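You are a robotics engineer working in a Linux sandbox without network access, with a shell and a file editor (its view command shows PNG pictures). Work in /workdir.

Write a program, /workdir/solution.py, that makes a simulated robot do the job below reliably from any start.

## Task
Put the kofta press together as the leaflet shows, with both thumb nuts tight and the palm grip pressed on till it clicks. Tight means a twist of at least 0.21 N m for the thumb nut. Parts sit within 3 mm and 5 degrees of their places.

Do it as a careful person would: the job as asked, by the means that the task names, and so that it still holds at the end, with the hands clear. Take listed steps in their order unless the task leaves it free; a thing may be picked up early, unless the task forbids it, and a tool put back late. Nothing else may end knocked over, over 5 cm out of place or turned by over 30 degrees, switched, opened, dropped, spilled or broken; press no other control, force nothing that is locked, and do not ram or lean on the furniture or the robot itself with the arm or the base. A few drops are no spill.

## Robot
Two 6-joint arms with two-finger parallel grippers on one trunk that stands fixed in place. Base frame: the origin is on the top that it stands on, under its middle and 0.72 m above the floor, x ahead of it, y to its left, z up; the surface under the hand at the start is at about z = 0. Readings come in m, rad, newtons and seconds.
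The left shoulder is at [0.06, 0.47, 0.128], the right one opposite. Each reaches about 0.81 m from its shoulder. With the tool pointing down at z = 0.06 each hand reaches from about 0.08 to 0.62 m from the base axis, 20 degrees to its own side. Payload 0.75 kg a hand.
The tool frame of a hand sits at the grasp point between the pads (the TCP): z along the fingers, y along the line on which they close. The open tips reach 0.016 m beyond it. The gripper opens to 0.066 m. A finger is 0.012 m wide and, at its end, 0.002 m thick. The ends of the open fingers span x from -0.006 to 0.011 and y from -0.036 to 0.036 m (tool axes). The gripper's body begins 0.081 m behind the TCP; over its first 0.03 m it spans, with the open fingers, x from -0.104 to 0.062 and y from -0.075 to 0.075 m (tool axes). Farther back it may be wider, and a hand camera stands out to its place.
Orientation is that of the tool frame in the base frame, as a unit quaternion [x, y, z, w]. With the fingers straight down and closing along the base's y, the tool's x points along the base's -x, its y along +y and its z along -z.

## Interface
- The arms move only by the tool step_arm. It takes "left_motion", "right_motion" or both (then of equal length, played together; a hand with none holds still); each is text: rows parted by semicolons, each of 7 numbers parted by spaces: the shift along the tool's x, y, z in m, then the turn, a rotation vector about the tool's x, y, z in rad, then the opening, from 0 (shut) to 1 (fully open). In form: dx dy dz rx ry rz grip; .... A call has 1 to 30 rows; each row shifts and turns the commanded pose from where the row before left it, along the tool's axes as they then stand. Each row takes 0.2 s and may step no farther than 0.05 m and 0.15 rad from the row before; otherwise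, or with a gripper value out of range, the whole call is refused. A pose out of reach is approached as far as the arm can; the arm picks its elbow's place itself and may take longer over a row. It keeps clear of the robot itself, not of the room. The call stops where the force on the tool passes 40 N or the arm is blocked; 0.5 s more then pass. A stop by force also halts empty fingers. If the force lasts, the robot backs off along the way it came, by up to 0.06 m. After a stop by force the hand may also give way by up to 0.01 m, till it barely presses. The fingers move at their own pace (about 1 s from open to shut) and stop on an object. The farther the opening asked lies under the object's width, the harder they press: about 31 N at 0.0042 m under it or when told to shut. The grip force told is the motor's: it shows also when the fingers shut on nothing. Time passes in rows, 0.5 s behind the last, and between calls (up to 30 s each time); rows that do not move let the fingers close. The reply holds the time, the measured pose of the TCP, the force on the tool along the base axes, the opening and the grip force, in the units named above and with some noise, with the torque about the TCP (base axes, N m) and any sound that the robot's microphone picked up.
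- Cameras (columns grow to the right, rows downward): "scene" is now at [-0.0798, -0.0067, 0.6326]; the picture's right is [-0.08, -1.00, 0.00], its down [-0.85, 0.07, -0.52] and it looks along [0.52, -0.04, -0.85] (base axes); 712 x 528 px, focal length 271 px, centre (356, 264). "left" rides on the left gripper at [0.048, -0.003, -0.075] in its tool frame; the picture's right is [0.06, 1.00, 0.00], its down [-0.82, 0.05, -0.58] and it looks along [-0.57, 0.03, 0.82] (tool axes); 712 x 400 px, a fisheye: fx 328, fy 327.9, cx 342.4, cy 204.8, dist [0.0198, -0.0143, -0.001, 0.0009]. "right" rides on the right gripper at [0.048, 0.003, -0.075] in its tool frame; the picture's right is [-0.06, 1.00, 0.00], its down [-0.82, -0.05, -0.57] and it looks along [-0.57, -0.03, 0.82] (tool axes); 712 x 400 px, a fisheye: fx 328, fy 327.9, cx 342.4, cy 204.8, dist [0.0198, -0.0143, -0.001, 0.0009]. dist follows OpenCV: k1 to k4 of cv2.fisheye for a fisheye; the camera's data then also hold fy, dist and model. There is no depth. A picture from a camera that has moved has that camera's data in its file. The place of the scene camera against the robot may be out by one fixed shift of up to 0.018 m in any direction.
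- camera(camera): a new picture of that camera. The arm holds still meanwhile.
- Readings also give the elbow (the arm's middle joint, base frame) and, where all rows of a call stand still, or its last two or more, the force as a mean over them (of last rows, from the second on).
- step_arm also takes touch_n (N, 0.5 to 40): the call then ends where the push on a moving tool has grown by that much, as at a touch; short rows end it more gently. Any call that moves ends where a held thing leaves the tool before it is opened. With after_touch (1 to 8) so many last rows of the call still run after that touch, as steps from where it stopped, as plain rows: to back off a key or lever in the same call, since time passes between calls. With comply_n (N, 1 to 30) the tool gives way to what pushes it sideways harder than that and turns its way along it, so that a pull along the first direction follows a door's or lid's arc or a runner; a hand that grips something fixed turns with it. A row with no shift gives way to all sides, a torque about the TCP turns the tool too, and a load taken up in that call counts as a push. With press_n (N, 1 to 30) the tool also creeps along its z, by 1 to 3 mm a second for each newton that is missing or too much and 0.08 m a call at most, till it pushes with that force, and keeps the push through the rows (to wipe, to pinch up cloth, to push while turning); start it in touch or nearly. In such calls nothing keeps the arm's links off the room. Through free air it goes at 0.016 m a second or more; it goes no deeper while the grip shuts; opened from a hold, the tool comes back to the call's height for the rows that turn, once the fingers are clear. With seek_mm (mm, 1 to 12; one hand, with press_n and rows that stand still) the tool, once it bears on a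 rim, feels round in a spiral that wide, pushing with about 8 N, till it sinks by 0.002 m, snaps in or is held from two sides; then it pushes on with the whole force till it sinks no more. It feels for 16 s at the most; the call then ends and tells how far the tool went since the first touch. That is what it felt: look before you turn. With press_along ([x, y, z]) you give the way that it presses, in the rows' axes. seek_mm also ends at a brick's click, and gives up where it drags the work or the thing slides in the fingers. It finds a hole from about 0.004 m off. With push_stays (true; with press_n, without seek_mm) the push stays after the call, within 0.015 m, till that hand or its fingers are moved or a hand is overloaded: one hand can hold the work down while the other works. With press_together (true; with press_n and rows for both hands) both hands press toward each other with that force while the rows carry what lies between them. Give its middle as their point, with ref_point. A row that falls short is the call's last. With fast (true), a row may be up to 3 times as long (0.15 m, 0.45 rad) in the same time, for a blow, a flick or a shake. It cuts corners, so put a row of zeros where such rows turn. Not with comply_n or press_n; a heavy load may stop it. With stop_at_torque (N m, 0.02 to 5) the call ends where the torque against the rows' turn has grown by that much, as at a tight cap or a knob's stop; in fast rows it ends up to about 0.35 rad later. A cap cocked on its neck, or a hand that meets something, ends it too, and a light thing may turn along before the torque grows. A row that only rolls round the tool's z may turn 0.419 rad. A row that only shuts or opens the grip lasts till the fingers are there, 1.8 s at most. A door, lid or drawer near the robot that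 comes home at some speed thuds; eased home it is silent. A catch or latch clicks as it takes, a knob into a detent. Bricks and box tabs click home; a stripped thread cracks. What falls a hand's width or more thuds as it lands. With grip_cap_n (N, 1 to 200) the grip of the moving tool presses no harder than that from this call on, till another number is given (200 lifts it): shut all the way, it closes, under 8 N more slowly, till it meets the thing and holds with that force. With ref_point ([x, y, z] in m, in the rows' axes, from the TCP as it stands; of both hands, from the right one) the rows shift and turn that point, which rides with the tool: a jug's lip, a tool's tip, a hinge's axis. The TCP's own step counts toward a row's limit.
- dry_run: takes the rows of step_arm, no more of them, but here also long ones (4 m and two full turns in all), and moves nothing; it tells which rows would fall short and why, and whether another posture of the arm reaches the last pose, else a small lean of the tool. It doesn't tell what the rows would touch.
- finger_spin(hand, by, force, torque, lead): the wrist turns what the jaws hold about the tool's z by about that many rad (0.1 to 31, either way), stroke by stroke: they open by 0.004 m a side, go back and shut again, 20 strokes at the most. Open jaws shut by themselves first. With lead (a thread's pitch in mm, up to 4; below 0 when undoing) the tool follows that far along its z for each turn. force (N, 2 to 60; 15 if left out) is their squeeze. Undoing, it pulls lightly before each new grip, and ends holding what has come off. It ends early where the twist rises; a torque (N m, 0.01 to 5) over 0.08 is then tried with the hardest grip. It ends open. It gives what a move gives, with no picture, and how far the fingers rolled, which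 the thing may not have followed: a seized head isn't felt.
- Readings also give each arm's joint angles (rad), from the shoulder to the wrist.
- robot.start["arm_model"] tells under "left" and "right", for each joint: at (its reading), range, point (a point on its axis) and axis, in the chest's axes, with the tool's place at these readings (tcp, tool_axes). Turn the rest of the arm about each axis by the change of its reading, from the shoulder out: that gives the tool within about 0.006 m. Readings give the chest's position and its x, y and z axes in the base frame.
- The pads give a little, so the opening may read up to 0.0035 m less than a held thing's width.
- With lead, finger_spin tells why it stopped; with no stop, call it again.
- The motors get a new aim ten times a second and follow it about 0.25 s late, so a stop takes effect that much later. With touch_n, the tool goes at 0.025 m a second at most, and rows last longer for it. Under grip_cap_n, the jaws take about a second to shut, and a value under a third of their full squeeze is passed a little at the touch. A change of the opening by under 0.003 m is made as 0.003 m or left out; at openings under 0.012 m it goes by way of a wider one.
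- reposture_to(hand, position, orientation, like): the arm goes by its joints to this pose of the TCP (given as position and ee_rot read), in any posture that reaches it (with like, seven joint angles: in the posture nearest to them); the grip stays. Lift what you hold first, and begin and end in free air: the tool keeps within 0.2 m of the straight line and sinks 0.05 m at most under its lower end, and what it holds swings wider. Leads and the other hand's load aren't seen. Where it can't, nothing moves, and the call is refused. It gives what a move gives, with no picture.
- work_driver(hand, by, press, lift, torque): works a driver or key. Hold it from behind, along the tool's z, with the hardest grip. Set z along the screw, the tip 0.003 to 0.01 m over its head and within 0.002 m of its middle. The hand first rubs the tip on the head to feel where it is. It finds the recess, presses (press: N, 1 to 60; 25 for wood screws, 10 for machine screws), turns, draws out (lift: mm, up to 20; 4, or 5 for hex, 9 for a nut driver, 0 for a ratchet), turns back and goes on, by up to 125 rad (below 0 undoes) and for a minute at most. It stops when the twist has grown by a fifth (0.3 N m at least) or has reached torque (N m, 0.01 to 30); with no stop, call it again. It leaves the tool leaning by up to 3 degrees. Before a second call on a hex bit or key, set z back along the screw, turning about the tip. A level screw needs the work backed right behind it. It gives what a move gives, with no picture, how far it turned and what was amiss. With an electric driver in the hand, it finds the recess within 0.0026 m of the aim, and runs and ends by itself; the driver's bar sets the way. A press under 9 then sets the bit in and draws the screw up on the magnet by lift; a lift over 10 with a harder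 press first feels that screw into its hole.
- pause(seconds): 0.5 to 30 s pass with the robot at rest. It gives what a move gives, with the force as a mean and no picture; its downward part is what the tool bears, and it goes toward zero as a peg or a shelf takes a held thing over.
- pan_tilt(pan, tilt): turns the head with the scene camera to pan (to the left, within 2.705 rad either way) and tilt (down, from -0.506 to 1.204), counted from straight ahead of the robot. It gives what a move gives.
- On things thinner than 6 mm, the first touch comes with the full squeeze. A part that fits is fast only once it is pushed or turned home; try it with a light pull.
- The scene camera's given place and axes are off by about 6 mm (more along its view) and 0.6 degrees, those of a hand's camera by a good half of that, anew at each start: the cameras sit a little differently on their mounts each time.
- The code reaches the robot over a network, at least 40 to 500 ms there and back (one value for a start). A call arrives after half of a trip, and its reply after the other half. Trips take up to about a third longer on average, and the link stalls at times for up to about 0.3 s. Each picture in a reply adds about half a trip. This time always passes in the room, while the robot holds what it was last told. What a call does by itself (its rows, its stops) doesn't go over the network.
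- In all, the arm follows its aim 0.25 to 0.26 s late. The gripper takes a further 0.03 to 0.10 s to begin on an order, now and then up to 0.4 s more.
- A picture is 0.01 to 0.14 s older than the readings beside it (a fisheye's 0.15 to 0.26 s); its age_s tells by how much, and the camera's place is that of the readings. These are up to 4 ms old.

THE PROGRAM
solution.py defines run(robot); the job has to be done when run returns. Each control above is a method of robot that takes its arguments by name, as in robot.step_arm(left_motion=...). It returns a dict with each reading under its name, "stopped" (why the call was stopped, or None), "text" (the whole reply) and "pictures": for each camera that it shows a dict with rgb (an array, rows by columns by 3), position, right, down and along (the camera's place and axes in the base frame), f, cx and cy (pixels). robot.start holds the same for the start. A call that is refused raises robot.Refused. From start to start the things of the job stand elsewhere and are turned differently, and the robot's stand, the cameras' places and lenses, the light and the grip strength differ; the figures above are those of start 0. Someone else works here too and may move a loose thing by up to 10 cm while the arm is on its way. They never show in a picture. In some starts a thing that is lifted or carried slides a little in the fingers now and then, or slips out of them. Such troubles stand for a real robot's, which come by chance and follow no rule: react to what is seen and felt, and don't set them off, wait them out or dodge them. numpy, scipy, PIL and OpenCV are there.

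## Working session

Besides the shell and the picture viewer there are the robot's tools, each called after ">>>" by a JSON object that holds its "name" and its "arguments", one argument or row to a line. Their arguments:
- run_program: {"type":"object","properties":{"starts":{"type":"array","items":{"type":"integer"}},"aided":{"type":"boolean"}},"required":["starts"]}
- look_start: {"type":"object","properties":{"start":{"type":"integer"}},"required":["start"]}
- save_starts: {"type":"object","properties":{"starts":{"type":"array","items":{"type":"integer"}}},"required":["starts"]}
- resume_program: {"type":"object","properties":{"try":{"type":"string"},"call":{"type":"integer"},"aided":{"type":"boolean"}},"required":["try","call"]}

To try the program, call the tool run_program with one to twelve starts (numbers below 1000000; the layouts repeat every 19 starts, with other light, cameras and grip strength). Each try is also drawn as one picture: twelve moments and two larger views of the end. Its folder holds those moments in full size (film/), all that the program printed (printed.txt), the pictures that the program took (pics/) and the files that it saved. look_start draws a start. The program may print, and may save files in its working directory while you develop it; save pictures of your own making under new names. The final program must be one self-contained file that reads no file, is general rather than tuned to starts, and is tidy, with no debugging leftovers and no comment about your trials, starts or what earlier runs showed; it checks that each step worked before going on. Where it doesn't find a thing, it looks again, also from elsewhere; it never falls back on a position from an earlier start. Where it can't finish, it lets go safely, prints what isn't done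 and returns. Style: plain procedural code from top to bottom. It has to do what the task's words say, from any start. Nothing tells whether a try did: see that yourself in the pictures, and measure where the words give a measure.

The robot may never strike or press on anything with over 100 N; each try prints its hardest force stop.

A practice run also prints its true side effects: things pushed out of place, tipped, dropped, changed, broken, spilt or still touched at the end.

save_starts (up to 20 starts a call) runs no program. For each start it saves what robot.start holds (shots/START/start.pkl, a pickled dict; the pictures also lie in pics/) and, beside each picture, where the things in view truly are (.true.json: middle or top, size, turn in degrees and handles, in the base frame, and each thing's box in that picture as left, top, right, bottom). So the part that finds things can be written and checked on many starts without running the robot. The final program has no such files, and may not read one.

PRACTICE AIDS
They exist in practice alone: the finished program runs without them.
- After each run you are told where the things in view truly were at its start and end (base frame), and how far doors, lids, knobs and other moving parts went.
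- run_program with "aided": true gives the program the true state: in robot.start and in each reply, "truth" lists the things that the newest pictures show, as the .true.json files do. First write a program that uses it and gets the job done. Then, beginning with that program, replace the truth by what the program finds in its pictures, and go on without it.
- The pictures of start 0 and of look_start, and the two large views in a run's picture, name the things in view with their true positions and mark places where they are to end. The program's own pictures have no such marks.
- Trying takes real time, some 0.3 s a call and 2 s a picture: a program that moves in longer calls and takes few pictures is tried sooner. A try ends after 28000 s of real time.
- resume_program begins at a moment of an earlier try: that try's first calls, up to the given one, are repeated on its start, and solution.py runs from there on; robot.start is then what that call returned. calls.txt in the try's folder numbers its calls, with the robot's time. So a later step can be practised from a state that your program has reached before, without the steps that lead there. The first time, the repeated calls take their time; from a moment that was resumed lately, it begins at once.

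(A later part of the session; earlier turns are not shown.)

```bash
cd /workdir && ls && wc -l src/*.py dev.py && cat src/a_geometry.py src/b_shapes.py
```

```text
build.py
dev.py
explore1.py
explore2.py
lg.sh
lib.py
meas.py
old
pics
resume.py
runs
sh.py
shots
solution.py
src
start0
t1.py
t2.py
t3.py
t4.py
t5.py
t6.py
t7.py
v
vis.py
x1.py
   93 src/a_geometry.py
  143 src/b_shapes.py
  129 src/c_estimate.py
  259 src/d_vision.py
   95 src/e_motion.py
  165 src/f_paths.py
  104 src/h_plans.py
  102 src/i_skills.py
   41 src/k_job.py
   90 dev.py
 1221 total
"""Assembles the kofta press.

The program keeps one Gaussian estimate of the arms' errors, the cameras' mounts and the places of all
things, and sharpens it by fitting the things' edges in each picture. Every part is then picked, measured
in the hand, and set down along a path that was checked against that estimate.
"""
import itertools
from types import SimpleNamespace

import cv2
import numpy as np
from scipy.spatial.transform import Rotation

MM = 0.001
DEG = np.pi / 180
UP = np.array([0.0, 0.0, 1.0])
SIDE = {"left": 1, "right": -1}
W = SimpleNamespace()  # all that is known about the robot and the table


class Trouble(Exception):
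    """A step did not work out."""


# ---------------------------------------------------------------- poses (4 x 4 matrices)

def shift(x=0.0, y=0.0, z=0.0):
    T = np.eye(4)
    T[:3, 3] = x, y, z
    return T


def twist(v):
    """The pose with the shift v[:3] and the rotation vector v[3:]."""
    T = shift(*v[:3])
    T[:3, :3] = cv2.Rodrigues(np.array(v[3:], float))[0]
    return T


def turn(axis, angle):
    i, j = {"x": (1, 2), "y": (2, 0), "z": (0, 1)}[axis]
    T = np.eye(4)
    T[i, i] = T[j, j] = np.cos(angle)
    T[j, i] = np.sin(angle)
    T[i, j] = -T[j, i]
    return T


def inverse(T):
    return np.linalg.inv(T)


def apply(T, points):
    return np.asarray(points, float) @ T[:3, :3].T + T[:3, 3]


def unit(v):
    return v / (np.linalg.norm(v, axis=-1, keepdims=True) + 1e-12)


def rotation_between(A, B):
    """The rotation vector, in the base frame, that turns pose A into pose B."""
    return Rotation.from_matrix(B[:3, :3] @ A[:3, :3].T).as_rotvec()


def moved(T, by, rotation=(0.0, 0.0, 0.0)):
    """T shifted, and turned about its own origin, along the axes of the base frame."""
    out = twist([0, 0, 0, *rotation]) @ T
    out[:3, 3] = T[:3, 3] + by
    return out


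def blend(A, B, share):
    return moved(A, (B[:3, 3] - A[:3, 3]) * share, rotation_between(A, B) * share)


def heading(T):
    return np.arctan2(T[1, 0], T[0, 0])


def lean(T):
    return np.arccos(np.clip(T[2, 2], -1, 1))


def wrap(angle):
    return (angle + np.pi) % (2 * np.pi) - np.pi


def pointing(yaw, tilt=0.0):
    """A tool pointing down, its camera looking toward yaw, then tilted so that the fingers reach that way."""
    return turn("z", yaw) @ turn("y", np.pi - tilt)


# ---------------------------------------------------------------- the things (sizes in mm)

ROD_X, ROD_TOP = 62 * MM, 193 * MM
ANY, RED = (0, 0, 0), (-0.8, 0.8, 0)  # how the colour changes across a piece's outline, going out


def lathe(profile, x=0.0, soft=(), sides=1.0):
    """A turned piece: (radius, height) corners, up the outside and down the inside.

    The corners numbered in soft show in a picture only where they are part of the outline. sides tells how much the
    straight outlines count there; those of polished steel are faint.
    """
    profile = np.array(profile, float) * MM
    low, high = profile[:, 1].min(), profile[:, 1].max()
    return SimpleNamespace(profile=profile, centre=np.array([x * MM, 0, (low + high) / 2]), edge=ANY,
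                           half=np.array([profile[:, 0].max()] * 2 + [(high - low) / 2]), soft=soft, sides=sides)


def tube(outer, inner, low, high, **more):
    return lathe([(outer, low), (outer, high), (inner, high), (inner, low)], **more)


def block(length, width, low, high, x=0.0, edge=ANY, ends=True):
    return SimpleNamespace(profile=None, centre=np.array([x, 0, (low + high) / 2]) * MM, edge=edge, ends=ends,
                           half=np.array([length, width, high - low]) * MM / 2, sides=1.0)


def bar(ring, bore):
    """The cradle and the yoke: a ring with two arms that end in eyes for the rods."""
    def eye(outer, inner, x):
        return lathe([(outer, 0), (outer, 8), (inner + 1.15, 8), (inner, 6.85), (inner, 0)], x, soft=(1, 2))

    reach = np.sqrt(ring ** 2 - 10.4 ** 2)
    return [eye(ring, bore, 0)] + [piece for s in (-1, 1) for piece in (
        eye(13, 4.6, s * ROD_X / MM), block(54.2 - reach, 20.8, 0, 8, x=s * (54.2 + reach) / 2, ends=False))]


SHAPES = {
    "base": [block(179.2, 109.2, 3.4, 15.4, edge=RED), lathe([(31, 16), (31, 22), (28, 22), (26, 16)], soft=(0, 3))] + [
        piece for s in (-1, 1) for piece in (
            tube(3.95, 0, 16, 175, x=s * ROD_X / MM, soft=(0, 1), sides=0.15),
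            tube(3.85, 0, 175, 193, x=s * ROD_X / MM, soft=(0, 1), sides=2))],
    "cup": [lathe([(23, 0), (25, 1.7), (25, 20), (22.15, 20), (22.15, 3), (0, 3), (0, 0)], soft=(0, 1, 4))],
    "sleeve": [lathe([(9.9, 0), (9.9, 50), (5.7, 50), (4.6, 48.9), (4.6, 0)], soft=(1, 3))],
    "cradle": bar(31.5, 23.7),
    "nozzle": [lathe([(11.1, 0), (24.2, 25.6), (24.2, 28.1), (29.6, 28.1), (29.6, 44.1), (28.1, 44.1), (25.8, 38.7),
                      (25.8, 32), (18.5, 32), (6, 0)], soft=(1, 2, 6, 7, 9))],
    "barrel": [tube(25.5, 23.7, 0, 80, sides=0.4)],
    "piston": [lathe([(21.2, 0), (22.7, 2.3), (22.7, 15.4), (0, 15.4), (0, 0)], soft=(0, 1)),
               tube(5, 0, 15.4, 120, soft=(0,), sides=0.3),
               lathe([(3.5, 120), (3.5, 128.8), (2.2, 132), (0, 132), (0, 120)], soft=(0, 1))],
    "guide": [lathe([(20.7, 0), (23, 2), (23, 7), (28, 7), (28, 17), (5.3, 17), (5.3, 0)], soft=(0, 1, 2, 3))],
    "yoke": bar(18, 5.45),
    "nut": [tube(15.15, 4, 4, 14)],
    "grip": [lathe([(9.7, 0), (17.6, 8.8), (19, 18.5), (15.5, 26), (0, 27), (0, 0)], soft=(0, 1, 2, 3))],
    "board": [block(239, 89.6, 0, 11.6), tube(33, 24.4, 12, 44, x=-70.8)],
    "rest": [block(9.6, 155.6, 0, 15.8, x=s * 43) for s in (-1, 1)] + [block(76, 39.6, 0, 5.7, ends=False)],
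    "leaflet": [block(420, 193, 0, 265)],
}


def piece_edges(piece, eye, gap):
    """Points on the edges of a piece as seen from eye: tangents, outward ways, is outline, colour change, worth."""
    eye = eye - piece.centre * [1, 0, 0]
    lines = []

    def straight(a, b, out, outline):
        count = max(1, int(np.linalg.norm(b - a) / gap))
        points = a + (b - a) * ((np.arange(count) + 0.5) / count)[:, None]
        lines.append((points, unit(b - a), out, outline, piece.sides))

    if piece.profile is None:
        axes, centre = np.eye(3), piece.centre * UP
        for along in range(3 if piece.ends else 1):
            i, j = (along + 1) % 3, (along + 2) % 3
            for a, b in itertools.product((-1, 1), repeat=2):
                middle = centre + piece.half * (a * axes[i] + b * axes[j])
                outline = a * (eye - middle)[i] * b * (eye - middle)[j] < 0
                straight(middle - piece.half * axes[along], middle + piece.half * axes[along],
                         a * axes[i] + b * axes[j], outline)
    else:
        corners = piece.profile
        sides = np.roll(corners, -1, 0) - corners
        normals = unit(sides[:, ::-1] * [1, -1])
        for k, (r, z) in enumerate(corners):
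            if r > 0:
                angle = np.linspace(0, 2 * np.pi, max(10, int(2 * np.pi * r / gap)), endpoint=False)
                radial = np.stack([np.cos(angle), np.sin(angle), 0 * angle], 1)
                points = r * radial + z * UP
                a, b = (n[0] * radial + n[1] * UP for n in (normals[k - 1], normals[k]))
                outline = (a * (eye - points)).sum(1) * (b * (eye - points)).sum(1) < 0
                shows = outline | (k not in piece.soft)
                lines.append((points[shows], np.cross(UP, radial[shows]), (a + b)[shows], outline[shows], 1.0))
            if sides[k, 1] > 0:
                cosine = (r + sides[k, 0] * (eye[2] - z) / sides[k, 1]) / (np.hypot(*eye[:2]) + 1e-9)
                for s in (-1, 1) if abs(cosine) < 1 else ():
                    angle = np.arctan2(eye[1], eye[0]) + s * np.arccos(cosine)
                    radial = np.array([np.cos(angle), np.sin(angle), 0])
                    start = r * radial + z * UP
                    straight(start, start + sides[k, 0] * radial + sides[k, 1] * UP, radial, True)
    points = np.vstack([line[0] for line in lines]) + piece.centre * [1, 0, 0]
    tangents, outward = (np.vstack([np.broadcast_to(line[i], line[0].shape) for line in lines]) for i in (1, 2))
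    outline, worth = (np.concatenate([np.broadcast_to(line[i], len(line[0])) for line in lines]) for i in (3, 4))
    return points, tangents, outward, outline, np.outer(outline, piece.edge), worth * np.where(outline, 1, 0.4)


def piece_hides(piece, eye, points):
    """Which of the points a piece hides from the eye."""
    ray = eye - points
    first = 0.6 * MM / np.linalg.norm(ray, axis=1)
    with np.errstate(divide="ignore", invalid="ignore"):
        if piece.profile is None:
            a, b = ((piece.centre + s * (piece.half - 0.1 * MM) - points) / ray for s in (-1, 1))
            return np.maximum(np.minimum(a, b).max(1), first) < np.minimum(np.maximum(a, b).min(1), 1)
        p = points - piece.centre * [1, 0, 0]
        hidden = np.zeros(len(points), bool)
        for (r0, z0), (r1, z1) in zip(piece.profile, np.roll(piece.profile, -1, 0)):
            if z0 == z1:
                t = (z0 - p[:, 2]) / ray[:, 2]
                r = np.hypot(*(p[:, :2] + t[:, None] * ray[:, :2]).T)
                hidden |= (t > first) & (t < 1) & (r > min(r0, r1)) & (r < max(r0, r1) - 0.1 * MM)
            elif r0 + r1 > 0:
                slope = (r1 - r0) / (z1 - z0)
                r, dr = r0 - np.sign(z1 - z0) * 0.1 * MM + slope * (p[:, 2] - z0), slope * ray[:, 2]
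                a = (ray[:, :2] ** 2).sum(1) - dr ** 2
                b = (ray[:, :2] * p[:, :2]).sum(1) - r * dr
                root = np.sqrt(b * b - a * ((p[:, :2] ** 2).sum(1) - r ** 2))
                for t in ((-b - root) / a, (-b + root) / a):
                    z = p[:, 2] + t * ray[:, 2]
                    hidden |= (t > first) & (t < 1) & (z > min(z0, z1)) & (z < max(z0, z1))
    return hidden


def piece_distance(piece, points):
    """How far the points lie from the solid block or cylinder round a piece (below 0: inside)."""
    d = np.abs(points - piece.centre)
    if piece.profile is None:
        d -= piece.half
    else:
        d = np.stack([np.hypot(d[..., 0], d[..., 1]), d[..., 2]], -1) - piece.half[1:]
    return np.linalg.norm(np.maximum(d, 0), axis=-1) + np.minimum(d.max(-1), 0)
```

```bash
cd /workdir && cat src/c_estimate.py src/d_vision.py
```

```text
# ---------------------------------------------------------------- the arms

UPPER_ARM = np.array([0.05955, 0.0, 0.3])
FOREARM, HAND, FULL_OPENING = 0.3, 0.2, 0.0661
JOINT_RANGE = np.array([[-3.05, 3.05], [-1.81, 1.22], [0.035, 3.1], [-3.05, 3.05], [-1.83, 2.19], [-3.05, 3.05]])


def shoulder(hand):
    return np.array([0.06, 0.47 * SIDE[hand], 0.128])


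def links(hand, q):
    """The poses of the elbow, the wrist and the tool at the joint angles q."""
    s = -SIDE[hand]
    elbow = shift(*shoulder(hand)) @ turn("z", s * q[0]) @ turn("y", q[1]) @ shift(*UPPER_ARM)
    wrist = elbow @ turn("y", q[2] - np.pi / 2) @ shift(FOREARM) @ turn("x", s * q[3])
    return elbow, wrist, wrist @ turn("y", q[4]) @ turn("x", s * q[5]) @ shift(HAND) @ turn("y", np.pi / 2)


def joints(hand, T):
    """The joint angles that give the tool pose T, or that stretch the arm toward it."""
    wrist = T[:3, 3] - HAND * T[:3, 2] - shoulder(hand)
    upper = np.linalg.norm(UPPER_ARM)
    d = min(max(np.linalg.norm(wrist), 0.02), upper + FOREARM - 1e-9)
    yaw = np.arctan2(wrist[1], wrist[0])
    rise = np.arctan2(wrist[2], np.hypot(*wrist[:2])) + np.arccos((upper ** 2 + d ** 2 - FOREARM ** 2) / (2 * upper * d))
    pitch = np.pi - np.arccos((upper ** 2 + FOREARM ** 2 - d ** 2) / (2 * upper * FOREARM)) - rise
    q1 = np.arctan2(UPPER_ARM[2], UPPER_ARM[0]) - rise
    M = (turn("z", yaw) @ turn("y", pitch)).T @ T @ turn("y", -np.pi / 2)
    s = -SIDE[hand]
    return np.array([s * yaw, q1, pitch - q1 + np.pi / 2, s * np.arctan2(M[1, 0], -M[2, 0]),
                     np.arccos(np.clip(M[0, 0], -1, 1)), s * np.arctan2(M[0, 1], M[0, 2])])


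def nominal_mount(hand):
    s = SIDE[hand]
    along = unit(np.array([-0.5735, 0.0345 * s, 0.8185]))
    down = unit(np.cross(along, [0.06 * s, 0.998, 0]))
    T = shift(0.048, -0.003 * s, -0.0745)
    T[:3, :3] = np.stack([np.cross(down, along), down, along], 1)
    return T


# ---------------------------------------------------------------- the estimate

ARM_SPREAD = np.r_[[0.025, 0.015, 0.015, 0.05, 0.05, 0.07], [6 * MM] * 3, 0.006, 0.006, 0.01, 0.01]
MOUNT_SPREAD = np.r_[[3 * MM] * 3, [0.25 * DEG] * 3]
WOBBLE_SPREAD = np.r_[[0.8 * MM] * 3, [0.15 * DEG] * 3]


def new_unknown(name, spread):
    """Starts the named errors afresh at zero, with the given spread."""
    if name not in W.slot:
        W.slot[name] = np.arange(len(spread)) + len(W.x)
        W.x, W.P = np.pad(W.x, (0, len(spread))), np.pad(W.P, (0, len(spread)))
    i = W.slot[name]
    W.x[i], W.P[i], W.P[:, i] = 0, 0, 0
    W.P[i, i] = np.square(spread)


def loosen(name, spread):
    i = W.slot[name]
    W.P[i, i] += np.square(spread)


def true_tool(hand, q, x):
    """Where the tool truly is while the motors read q: offsets in the joints, sag, and a local wobble."""
    e = x[W.slot[hand]]
    elbow, wrist, tool = links(hand, q)
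    outward = elbow[:3, 1][[1, 0]] * [1, -1]
    levers = [(tool[:2, 3] - point[:2]) @ outward / 0.4 for point in (shoulder(hand), elbow[:3, 3])]
    droop = np.cross(tool[:3, 2], -UP)
    sag = np.r_[0, levers, droop @ wrist[:3, 0], droop @ wrist[:3, 1], 0] * np.r_[0, e[9:], 0]
    wobble = x[W.slot[hand + " wobble"]]
    return moved(links(hand, q + e[:6] + sag)[2], e[6:9] + wobble[:3], wobble[3:])


def tool_pose(hand):
    return true_tool(hand, joints(hand, W.arm[hand].read), W.x)


def as_read(hand, T):
    """The pose that the motors have to read for the tool to be truly at T."""
    guess = T
    for _ in range(4):
        q = joints(hand, guess)
        true = true_tool(hand, q, W.x)
        guess = moved(links(hand, q)[2], T[:3, 3] - true[:3, 3], rotation_between(true, T))
    return guess


def put(name, T, spread, holder=None, pivot=0.0):
    """Notes that a thing is at T: in the base frame, in a hand, or on another thing.

    Its spread counts at the height pivot on its axis.
    """
    W.things[name] = SimpleNamespace(kind=name.split()[0], anchor=T, holder=holder)
    new_unknown(name, np.zeros(6))
    lever = np.eye(6)
    lever[:3, 3:] = np.cross(np.eye(3), -pivot * T[:3, 2]).T
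    W.P[np.ix_(W.slot[name], W.slot[name])] = lever @ np.diag(np.square(spread)) @ lever.T


def spread_of(across, height, tip, spin):
    """A spread of poses, from millimetres and degrees."""
    return np.array([across * MM, across * MM, height * MM, tip * DEG, tip * DEG, spin * DEG])


def local_pose(name, x):
    error = x[W.slot[name]]
    return moved(W.things[name].anchor, error[:3], error[3:6])


def pose_of(name, x=None):
    x = W.x if x is None else x
    holder = W.things[name].holder
    if holder in SIDE:
        return true_tool(holder, joints(holder, W.arm[holder].read), x) @ local_pose(name, x)
    return pose_of(holder, x) @ local_pose(name, x) if holder else local_pose(name, x)


def unknowns_of(name):
    """The names of all errors that bear on the pose of a thing, a hand or a camera."""
    if name in SIDE:
        return [name, name + " wobble", name + " mount"]
    holder = W.things[name].holder if name in W.things else None
    return [name] + (unknowns_of(holder) if holder else [])


# ---------------------------------------------------------------- pictures

FINGER_EDGES = np.array([[(-21.24, 5.58, -40), (-0.93, -0.05, 16)], [(-0.93, -0.05, 16), (8.91, -0.05, 16)],
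                         [(8.91, 2.2, 16), (18.23, 21.53, -30)]]) * MM


def picture(camera):
    return make_view(camera, W.robot.camera(camera=camera)["pictures"][camera])


def make_view(camera, shot):
    reported = np.eye(4)
    reported[:3] = np.stack([shot[key] for key in ("right", "down", "along", "position")], 1)
    image = cv2.GaussianBlur(shot["rgb"].astype(np.float32), (0, 0), 0.7)
    gain = 100 / (cv2.GaussianBlur(image.mean(2), (0, 0), 5)[..., None] + 30)
    view = SimpleNamespace(
        camera=camera, reported=reported, image=image, dist=shot.get("dist"),
        focal=np.array([shot["f"], shot.get("fy", shot["f"])]), centre=np.array([shot["cx"], shot["cy"]]),
        slopes=[cv2.Sobel(image, cv2.CV_32F, *way, scale=1 / 8) * gain for way in ((1, 0), (0, 1))])
    lit = cv2.morphologyEx((image.max(2) > 8).astype(np.uint8), cv2.MORPH_CLOSE, np.ones((25, 25)))
    view.lit = view.free = cv2.erode(lit, np.ones((9, 9)), borderValue=0)
    if camera in SIDE:
        arm, read = W.arm[camera], reported @ inverse(nominal_mount(camera))
        arm.bias += 0.3 * (arm.read[:3, 3] - read[:3, 3]).clip(-2 * MM, 2 * MM)
        arm.read = read
        mask_fingers(view)
    return view


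def mount_pose(hand, x):
    error = x[W.slot[hand + " mount"]]
    return moved(nominal_mount(hand), error[:3], error[3:])


def eye_pose(view, x):
    if view.camera == "scene":
        error = x[W.slot["scene"]]
        return moved(view.reported, error[:3], error[3:])
    return true_tool(view.camera, joints(view.camera, W.arm[view.camera].read), x) @ mount_pose(view.camera, x)


def bend(view, angle):
    return 1 + sum(k * angle ** (2 * i + 2) for i, k in enumerate(view.dist))


def project(view, points):
    """The pixels of points that are given in the camera's frame."""
    if view.dist is None:
        scale = 1 / np.maximum(points[..., 2], 0.01)
    else:
        off_axis = np.hypot(points[..., 0], points[..., 1]) + 1e-12
        angle = np.minimum(np.arctan2(off_axis, points[..., 2]), 1.5)
        scale = angle * bend(view, angle) / off_axis
    return points[..., :2] * scale[..., None] * view.focal + view.centre


def look_up(layer, pixels):
    """The values of a picture's layer at pixels, 0 outside it."""
    u, v = np.moveaxis(np.rint(pixels).astype(int), -1, 0)
    return layer[v.clip(0, layer.shape[0] - 1), u.clip(0, layer.shape[1] - 1)] * (
        (u >= 0) & (v >= 0) & (u < layer.shape[1]) & (v < layer.shape[0]))


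def finger_edges(hand, side):
    return (FINGER_EDGES + [0, W.arm[hand].opening / 2, 0]) * [1, side, 1]


def mask_fingers(view):
    cover = np.zeros_like(view.lit)
    to_eye = inverse(mount_pose(view.camera, W.x))
    for side in (-1, 1):
        edges = finger_edges(view.camera, side)
        edges[0, 0] += 0.35 * (edges[0, 0] - edges[0, 1])
        outline = project(view, apply(to_eye, np.vstack([np.linspace(a, b, 8) for a, b in edges])))
        far = view.centre[0] + 500 * side
        outline = np.vstack([outline, (far, outline[-1, 1] - 40), (far, 600), (outline[0, 0], 600)])
        cv2.fillPoly(cover, [np.rint(outline).astype(np.int32)], 1)
    view.free = view.lit & ~cv2.dilate(cover, np.ones((9, 9)))


def hidden(eye, points, names):
    """Which of the points are hidden from the eye by the named things."""
    out = np.zeros(len(points), bool)
    rays = unit(points - eye)
    for name in names:
        T = pose_of(name)
        to_thing = inverse(T)
        for piece in SHAPES[W.things[name].kind]:
            centre = apply(T, piece.centre) - eye
            near = ~out & (centre @ centre - (rays @ centre) ** 2 < piece.half @ piece.half)
            if near.any():
                out[near] = piece_hides(piece, apply(to_thing, eye), apply(to_thing, points[near]))
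    return out


def thing_edges(view, kind, T, others=(), spacing=4):
    """The edges of a thing at T that the camera sees, as piece_edges gives them."""
    E = eye_pose(view, W.x)
    eye = apply(inverse(T), E[:3, 3])
    parts = [piece_edges(piece, eye, spacing * np.linalg.norm(eye - piece.centre) / view.focal[0])
             for piece in SHAPES[kind]]
    edges = [np.concatenate(column) for column in zip(*parts)]
    seen = look_up(view.free, project(view, apply(inverse(E) @ T, edges[0]))) > 0
    for piece in SHAPES[kind]:
        seen[seen] = ~piece_hides(piece, eye, edges[0][seen])
    seen[seen] = ~hidden(E[:3, 3], apply(T, edges[0][seen]), others)
    return [column[seen] for column in edges]


def project_edges(view, M, edges):
    """Pixels, outward normals and pixel shifts per shift and turn, of the edges of a thing at M before the camera."""
    points = apply(M, edges[0])
    pixels = project(view, points)
    slope = np.stack([project(view, points + 1e-6 * axis) - pixels for axis in np.eye(3)], -1) / 1e-6
    tangent, outward = (np.einsum("nij,nj->ni", slope, edges[i] @ M[:3, :3].T) for i in (1, 2))
    normals = unit(tangent[:, ::-1] * [1, -1])
    normals[(normals * outward).sum(1) < 0] *= -1
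    return pixels, normals, np.concatenate([slope, np.cross((points - M[:3, 3])[:, None], slope)], -1)


def edge_strength(gx, gy, normal, colour):
    """How much the colour changes across a line rather than along it: in the given way, or in any."""
    across, along = gx * normal[..., :1] + gy * normal[..., 1:], gy * normal[..., :1] - gx * normal[..., 1:]
    plain = np.sqrt((across ** 2).sum(-1)) - np.sqrt((along ** 2).sum(-1))
    return np.where(colour.any(-1), (across * colour).sum(-1) - np.abs((along * colour).sum(-1)), plain).clip(0)


def saturate(strength):
    return strength ** 2 / (strength ** 2 + 16)


def match_edges(view, pixels, normals, colours, reach):
    """For each edge point the way along its normal to the likeliest edge in the picture, and a weight."""
    steps = np.arange(-2.5 * np.max(reach) - 1, 2.5 * np.max(reach) + 1.1, 0.5)
    spots = (pixels[:, None] + steps[:, None] * normals[:, None]).astype(np.float32)
    gx, gy = (cv2.remap(layer, spots, None, cv2.INTER_CUBIC) for layer in view.slopes)
    strength = edge_strength(gx, gy, normals[:, None], colours[:, None])
    before, here, after = strength[:, :-2], strength[:, 1:-1], strength[:, 2:]
    offset = steps[1:-1] + 0.25 * (after - before) / np.maximum(2 * here - before - after, 1e-6)
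    weight = saturate(here) * (here > before) * (here >= after)
    nearness = np.exp(-0.5 * (steps[1:-1] / np.reshape(reach, (-1, 1))) ** 2)
    best = np.arange(len(pixels)), (weight * here ** 0.3 * nearness).argmax(1)
    return np.where(weight[best] > 0, offset[best], 0), weight[best]


def coarse_search(view, M, edges, spread):
    """The shift and turn of M, within the covariance spread, that lays the most edges on those of the picture."""
    edges = [column[::1 + len(column) // 160] for column in edges]
    pixels, normals, slope = project_edges(view, M, edges)
    values, vectors = np.linalg.eigh(spread)
    root = vectors * np.sqrt(values.clip(0))
    _, effect, modes = np.linalg.svd(np.einsum("ni,nij->nj", normals, slope) @ root, full_matrices=False)
    effect, modes = effect[:3] / np.sqrt(len(pixels)), modes[:3] @ root.T
    step = max(1.0, effect[0] / 6)
    grid = np.array(list(itertools.product(*(
        np.arange(-int(3.5 * e / step), int(3.5 * e / step) + 1) * step / max(e, 1e-9) for e in effect))))
    grid = grid[(grid ** 2).sum(1) < 13]
    bins = np.rint(np.arctan2(normals[:, 1], normals[:, 0]) / (np.pi / 8)) % np.where(edges[4].any(1), 16, 8)
    keys, groups = np.unique(np.c_[bins, edges[4]], axis=0, return_inverse=True)
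    score = np.zeros(len(grid))
    for k, key in enumerate(keys):
        chosen = groups.ravel() == k
        spots = pixels[chosen, None] + np.einsum("nij,gj->ngi", slope[chosen], grid @ modes)
        low = (spots.min((0, 1)).astype(int) - 6).clip(0, np.array(view.lit.shape[::-1]) - 2)
        high = np.maximum(spots.max((0, 1)).astype(int) + 7, low + 2)
        gx, gy = (layer[low[1]:high[1], low[0]:high[0]] for layer in view.slopes)
        normal = np.array([np.cos(key[0] * np.pi / 8), np.sin(key[0] * np.pi / 8)])
        layer = saturate(0.6 * edge_strength(gx, gy, normal, key[1:]))
        score += edges[5][chosen] @ look_up(cv2.dilate(layer, np.ones((2 * int(step / 1.5) + 1,) * 2)), spots - low)
    return grid[np.argmax(score / edges[5].sum() - 0.008 * (grid ** 2).sum(1))] @ modes, step


def linearise(relative, x, index):
    """A pose that depends on the unknowns, and how it shifts and turns with them."""
    M, slope = relative(x), np.zeros((6, len(x)))
    for i in index:
        nudged = x.copy()
        nudged[i] += 1e-6
        N = relative(nudged)
        spin = N[:3, :3] @ M[:3, :3].T
        slope[:, i] = np.r_[N[:3, 3] - M[:3, 3], spin[2, 1], spin[0, 2], spin[1, 0]] / 1e-6
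    return M, slope


def fit(view, unknowns, relative, find_edges, need):
    """Sharpens the estimate by laying edges on the picture, if the share need of them is found there.

    relative(x) is the pose before the camera of what has the edges. Returns the share found, None if out of sight.
    """
    index = np.unique(np.concatenate([W.slot[name] for name in unknowns]))
    prior, edges = W.x, find_edges()
    if len(edges[0]) < 20:
        return None
    M, G = linearise(relative, prior, index)
    spread = G @ W.P @ G.T + 1e-14 * np.eye(6)
    jump, step = coarse_search(view, M, edges, spread)
    W.x, share = prior + W.P @ G.T @ np.linalg.solve(spread, jump), 0.0
    left = np.zeros((6, 6))
    for least in ([3 * step, 2 * step, 1.5 + step / 2] if step > 1.2 else []) + [2.5, 1.8, 1.2]:
        M, G = linearise(relative, W.x, index)
        edges = find_edges()
        if len(edges[0]) < 20:
            share = 0.0
            break
        pixels, normals, slope = project_edges(view, M, edges)
        J = np.c_[np.einsum("ni,nij->nj", normals, slope), edges[3]]  # the last unknown swells the outline
        reach = np.sqrt(least ** 2 + (4 * (J[:, :6] @ left * J[:, :6]).sum(1)).clip(0, 16))
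        offset, weight = match_edges(view, pixels, normals, edges[4], reach)
        start, miss = G @ (W.x - prior), offset
        for _ in range(3):
            trust = edges[5] * weight / (1 + (miss / (0.6 * reach)) ** 2) ** 2 / max(1, edges[5].sum() / 30) / 0.5 ** 2
            H, b = J.T @ (J * trust[:, None]), J.T @ (trust * offset)
            swell = H[6] / (H[6, 6] + 1 / 0.3 ** 2)
            swelling = b[6] / (H[6, 6] + 1 / 0.3 ** 2)
            H, b = (H - np.outer(H[6], swell))[:6, :6], (b - swell * b[6])[:6]
            gain = W.P @ G.T @ inverse(np.eye(6) + H @ G @ W.P @ G.T)
            W.x = prior + gain @ (b + H @ start)
            change = G @ (W.x - prior) - start
            miss = offset - J @ np.r_[change, swelling - swell[:6] @ change]
        left = spread - G @ gain @ H @ spread
        share = np.average(weight * (np.abs(miss) < 1.3), weights=edges[5])
    if share < need:
        W.x = prior
    else:
        W.P = W.P - gain @ H @ G @ W.P
        W.P = (W.P + W.P.T) / 2
    return share


def fit_thing(view, name, need=0.45):
    others = [other for other in W.things if other != name]
    return fit(view, unknowns_of(view.camera) + unknowns_of(name),
               lambda x: inverse(eye_pose(view, x)) @ pose_of(name, x),
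               lambda: thing_edges(view, W.things[name].kind, pose_of(name), others), need)


def fit_near_things(view):
    """Fits those things that are large in the picture."""
    eye = eye_pose(view, W.x)[:3, 3]
    sizes = {name: SHAPES[thing.kind][0].half.max() / np.linalg.norm(pose_of(name)[:3, 3] - eye)
             for name, thing in W.things.items() if name not in ("base", "leaflet")}
    for name in sorted(sizes, key=sizes.get, reverse=True):
        if sizes[name] > 0.06:
            fit_thing(view, name, 0.62)


def fit_fingers(view):
    """Measures how the camera sits on the hand."""
    hand, parts = view.camera, []
    for side in (-1, 1):
        for (a, b), count, out in zip(finger_edges(hand, side), (40, 8, 40), ((0, -1, 0), (0, -1, 0), (1, 0, 0))):
            for share in np.linspace(0.15, 0.85, count):
                parts.append((a + share * (b - a), unit(b - a), np.multiply(out, [1, side, 1]), True, (0, 1, 0), 1.0))
    edges = [np.array(column) for column in zip(*parts)]
    share = fit(view, [hand + " mount"], lambda x: inverse(mount_pose(hand, x)), lambda: edges, 0.7)
    mask_fingers(view)
    return share >= 0.7
```

```bash
cd /workdir && cat src/e_motion.py src/f_paths.py
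```

```text
# ---------------------------------------------------------------- moving

FRICTION = np.array([2.5, 10.5, 5, 2, 2.5, 2.5]) / 1000  # how far each joint trails its aim, in rad


def begin(robot):
    W.robot, W.x, W.P, W.slot, W.things, W.arm = robot, np.zeros(0), np.zeros((0, 0)), {}, {}, {}
    new_unknown("scene", np.r_[[12 * MM] * 3, [0.7 * DEG] * 3])
    for hand in SIDE:
        new_unknown(hand, ARM_SPREAD)
        new_unknown(hand + " wobble", WOBBLE_SPREAD)
        new_unknown(hand + " mount", MOUNT_SPREAD)
        W.arm[hand] = SimpleNamespace(read=None, bias=np.zeros(3), trim=np.zeros(6), grip=FULL_OPENING, held=None)
    note(robot.start)
    for hand, arm in W.arm.items():
        arm.aim, arm.goal = arm.read, joints(hand, arm.read)


def note(reply):
    """Takes in the readings of a reply. An arm's wobble is forgotten bit by bit as it moves."""
    for hand, arm in W.arm.items():
        read = shift(*(reply[hand + "_position"] - arm.bias))
        read[:3, :3] = Rotation.from_quat(reply[hand + "_ee_rot"]).as_matrix()
        if arm.read is not None:
            way = np.linalg.norm(read[:3, 3] - arm.read[:3, 3]) + 0.15 * np.linalg.norm(rotation_between(arm.read, read))
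            keep, i = np.exp(-way / 0.25), W.slot[hand + " wobble"]
            W.x[i] *= keep
            W.P[i] *= keep
            W.P[:, i] *= keep
            loosen(hand + " wobble", WOBBLE_SPREAD * np.sqrt(1 - keep ** 2))
        arm.read, arm.opening = read, reply[hand + "_grip_width"]
        arm.force, arm.squeeze = np.array(reply[hand + "_force"]), reply[hand + "_grasp_force"]
    W.reply = reply
    return reply


def send(hand, aims, pace=0.035, rest=1, **options):
    """Leads the aim of a hand through the given poses, then lets it rest. Returns why it was stopped, or None."""
    arm, poses = W.arm[hand], []
    for start, aim in zip([arm.aim] + aims, aims):
        spin = rotation_between(start, aim)
        way = max(np.linalg.norm(aim[:3, 3] - start[:3, 3]) / pace, np.linalg.norm(spin) / 0.13)
        count = max(1, int(np.ceil(way)))
        poses += [blend(start, aim, (k + 1) / count) for k in range(count)]
    poses += (poses[-1:] or [arm.aim]) * rest
    for first in range(0, len(poses), 30):
        rows = []
        for pose in poses[first:first + 30]:
            step = inverse(arm.aim) @ pose
            row = [*step[:3, 3], *rotation_between(np.eye(4), step), min(1.0, arm.grip / FULL_OPENING)]
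            rows.append(" ".join(f"{value:.6f}" for value in row))
            arm.aim = pose
        reply = note(W.robot.step_arm(**{hand + "_motion": "; ".join(rows)}, **options))
        if reply["stopped"]:
            arm.aim, arm.goal = arm.read, joints(hand, arm.read)
            return reply["stopped"]
    return None


def set_grip(hand, opening, **options):
    W.arm[hand].grip = opening
    return send(hand, [], rest=2, **options)


def miss_of(hand, goal):
    """The shift and turn that the tool lacks to be at goal."""
    T = tool_pose(hand)
    return np.r_[goal[:3, 3] - T[:3, 3], rotation_between(T, goal)]


def steer(hand, goal, pace=0.01, learn=0.45, **options):
    """Moves the tool straight to a true pose and returns the miss.

    Each joint is aimed past its goal by its friction, and by a trim that is learnt from the misses in free air.
    """
    arm = W.arm[hand]
    start, end = arm.goal if not learn else joints(hand, arm.read), joints(hand, as_read(hand, goal))
    lead = arm.trim + FRICTION * np.clip((end - start) / 0.002, -1, 1)
    first = blend(links(hand, start + lead)[2], links(hand, end + lead)[2], 0.1)
    is_long = np.linalg.norm(first[:3, 3] - links(hand, end + lead)[2][:3, 3]) > pace
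    stopped = send(hand, [first] * int(is_long) + [links(hand, end + lead)[2]], pace, **options)
    if stopped:
        raise Trouble(f"the {hand} arm was stopped: {stopped}")
    arm.goal = end
    arm.trim = (arm.trim + learn * (end - joints(hand, arm.read)).clip(-0.012, 0.012)).clip(-0.03, 0.03)
    return miss_of(hand, goal)


def relax(hand):
    """Aims the arm at where it is, so that it presses on nothing."""
    arm = W.arm[hand]
    arm.goal = joints(hand, arm.read)
    send(hand, [links(hand, arm.goal + arm.trim)[2]], rest=0)


# ---------------------------------------------------------------- keeping clear

# Balls (x, y, z, radius) that fill a finger, y counted from its pad, and the rest of the hand.
FINGER_BALLS = np.array([(x, y, z, r) for xs, y, z, r in (
    ((0.5, 7.5), 1, 14.5, 1.5), ((-1, 4, 8), 2.7, 8, 2.7), ((-3, 8.5), 5, 0, 4), ((-5, 2, 9), 7.5, -9, 5.5),
    ((-7, 9), 10.5, -19, 7.5), ((-9, 10), 13.5, -31, 9.5), ((-13, 13), 18, -45, 13), ((-13, 13), 22, -62, 16))
    for x in xs]) * MM
BODY_BALLS = np.array(
    [(x, y, -94, 15) for x in (-10, 10) for y in range(-62, 63, 20)] + [(48, 0, -78, 19), (38, 0, -100, 18)]
    + [(-82, 0, -117, 30), (-50, 0, -125, 22), (-15, 0, -120, 32), (-8, 0, -160, 34), (0, 0, -200, 36)]) * MM
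HEAD_PIECES = [tube(55, 0, 0, 25, x=10), tube(30, 0, 0, 700), block(110, 110, 560, 700, x=-70)]
FOOT_PIECES = [tube(115, 0, 0, 30), tube(80, 0, 0, 160)]


def reachable(hand, T, slack=0.0):
    """The joint angles for T if the arm works well there, else None."""
    q = joints(hand, T)
    if (q < JOINT_RANGE[:, 0] + 0.1).any() or (q > JOINT_RANGE[:, 1] - 0.1).any():
        return None
    return q if 0.5 + slack < q[2] < 2.7 and q[4] > 0.25 else None


def part_balls(kind):
    balls = []
    for piece in SHAPES[kind]:
        r = max(piece.half.min(), 5 * MM)
        if piece.profile is None:
            xs, ys = (np.linspace(r - h, h - r, int(h / r) + 1) for h in piece.half[:2])
            spots = np.array(list(itertools.product(xs, ys)))
        else:
            r = min(r, 8 * MM)
            angles = np.arange(10 if piece.half[0] > 1.5 * r else 1) * np.pi / 5
            spots = np.c_[np.cos(angles), np.sin(angles)] * (piece.half[0] - r) * (len(angles) > 1)
        reach = max(0.0, piece.half[2] - r)
        for z in np.linspace(-reach, reach, int(reach / r) + 2):
            balls += [(*(piece.centre + (x, y, z)), r) for x, y in spots]
    return np.array(balls)


def carried(balls, T):
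    return np.c_[apply(T, balls[:, :3]), balls[:, 3]]


def hand_balls(opening, load=None):
    """The balls that fill the hand, and the part that it holds (load: its name), in the tool frame."""
    finger = FINGER_BALLS + [0, opening / 2, 0, 0]
    parts = [carried(part_balls(W.things[load].kind), local_pose(load, W.x))] if load else []
    return np.vstack([finger, finger * [1, -1, 1, 1], BODY_BALLS] + parts)


def arm_balls(hand, q, balls):
    elbow, wrist, tool = links(hand, q)
    forearm = np.c_[np.linspace(elbow[:3, 3], wrist[:3, 3], 7), np.full(7, 0.038)]
    return np.vstack([carried(balls, tool), forearm])


def obstacles(without=()):
    """The poses and kinds of all things that are not in a hand."""
    return [(pose_of(name), thing.kind) for name, thing in W.things.items()
            if name not in without and thing.holder not in SIDE]


def gaps(balls, things):
    """How far each ball is from the nearest of the things (a tenth of a metre at most)."""
    out = np.full(balls.shape[:-1], 0.1)
    for T, kind in things:
        local = apply(inverse(T), balls[..., :3])
        for piece in SHAPES[kind]:
            near = ((local - piece.centre) ** 2).sum(-1) < (np.linalg.norm(piece.half) + 0.08) ** 2
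            if near.any():
                out[near] = np.minimum(out[near], piece_distance(piece, local[near]) - balls[..., 3][near])
    return out


def fixed_gaps(balls):
    """How far each ball is from the head's pole and the arms' feet."""
    feet = [piece_distance(piece, balls[..., :3] - shoulder(hand) * [1, 1, 0]) for hand in SIDE for piece in FOOT_PIECES]
    return np.min(feet + [piece_distance(piece, balls[..., :3]) for piece in HEAD_PIECES], 0) - balls[..., 3]


def room(hand, qs, balls, things):
    """The free room round the arm at each of the joint angles qs."""
    balls = np.array([arm_balls(hand, q, balls) for q in qs])
    above_table = balls[..., 2] - balls[..., 3]
    return np.min([gaps(balls, things), fixed_gaps(balls) - 0.01, above_table + 0.005], 0).min(1)


def other_hand(hand):
    return "left" if hand == "right" else "right"


def outward(hand, point):
    """The direction, seen from above, from a shoulder to a point."""
    return np.arctan2(point[1] - shoulder(hand)[1], point[0] - shoulder(hand)[0])


def joint_path(stops):
    path = []
    for a, b in zip(stops, stops[1:]):
        count = int(np.abs((b - a) * [0.55, 0.55, 0.5, 0.25, 0.25, 0.2]).max() / 0.02) + 1
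        path += list(np.linspace(a, b, count + 1)[1:])
    return path


def follow(hand, path):
    """Leads an arm through true postures, and learns its trim from how it ends."""
    arm = W.arm[hand]
    qs = [joints(hand, arm.read)] + [joints(hand, as_read(hand, links(hand, q)[2])) for q in path]
    leads = [FRICTION * np.clip((b - a) / 0.002, -1, 1) for a, b in zip(qs, qs[1:])]
    stopped = send(hand, [links(hand, q + lead + arm.trim / 2)[2] for q, lead in zip(qs[1:], leads)], rest=2)
    if stopped:
        raise Trouble(f"the {hand} arm was stopped on its way: {stopped}")
    arm.goal = qs[-1]
    arm.trim = arm.trim / 2 + 0.7 * (arm.goal - joints(hand, arm.read)).clip(-0.015, 0.015)


def travel(hand, goal):
    """Takes the tool through free air to the true pose goal."""
    arm, things = W.arm[hand], obstacles()
    balls = hand_balls(max(arm.opening, arm.grip), arm.held)
    start, end = joints(hand, tool_pose(hand)), joints(hand, goal)
    ends = [links(hand, q)[2] for q in (start, end)]
    ends_room = room(hand, [start, end], balls, things)

    def raised(T):
        inward = unit((shoulder(hand) - T[:3, 3]) * [1, 1, 0])
        options = (reachable(hand, moved(T, inward * back + UP * up), -0.1)
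                   for up in (0.04, 0.09, 0.15, 0.22, 0.3) for back in (0.0, 0.05, 0.12, 0.2))
        return [[]] + [[q] for q in options if q is not None]

    def is_clear(stops, margin):
        path = joint_path(stops)
        spots = np.array([links(hand, q)[2][:3, 3] for q in path])
        needed = np.min([np.minimum(margin, free - 2 * MM + 0.2 * np.linalg.norm(spots - T[:3, 3], axis=1))
                         for T, free in zip(ends, ends_room)], 0)
        return all((room(hand, path[k::3], balls, things) > needed[k::3]).all() for k in range(min(3, len(path))))

    routes = sorted(([start, *a, *b, end] for a in raised(ends[0]) for b in raised(ends[1])),
                    key=lambda stops: np.abs(np.diff(stops, axis=0)[:, :3]).sum() + 0.1 * len(stops))
    for margin in (0.045, 0.025, 0.012):
        legs = {}
        for stops in routes:
            for a, b in zip(stops, stops[1:]):
                key = a.tobytes() + b.tobytes()
                if key not in legs:
                    legs[key] = is_clear([a, b], margin)
                if not legs[key]:
                    break
            else:
                return follow(hand, joint_path(stops))
    raise Trouble(f"no free way for the {hand} arm")


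def park(hand):
    spot = shift(0.27, 0.56 * SIDE[hand], 0.34)
    if np.linalg.norm(tool_pose(hand)[:3, 3] - spot[:3, 3]) > 0.04:
        travel(hand, spot @ pointing(outward(hand, spot[:3, 3]), 10 * DEG))


def looking_at(hand, point, distance, yaw, tilt):
    """The tool pose that shows a point just above the middle of the hand camera's picture."""
    T = pointing(yaw, tilt)
    return moved(T, point - apply(T @ nominal_mount(hand), [0, -0.12 * distance, distance]))
```

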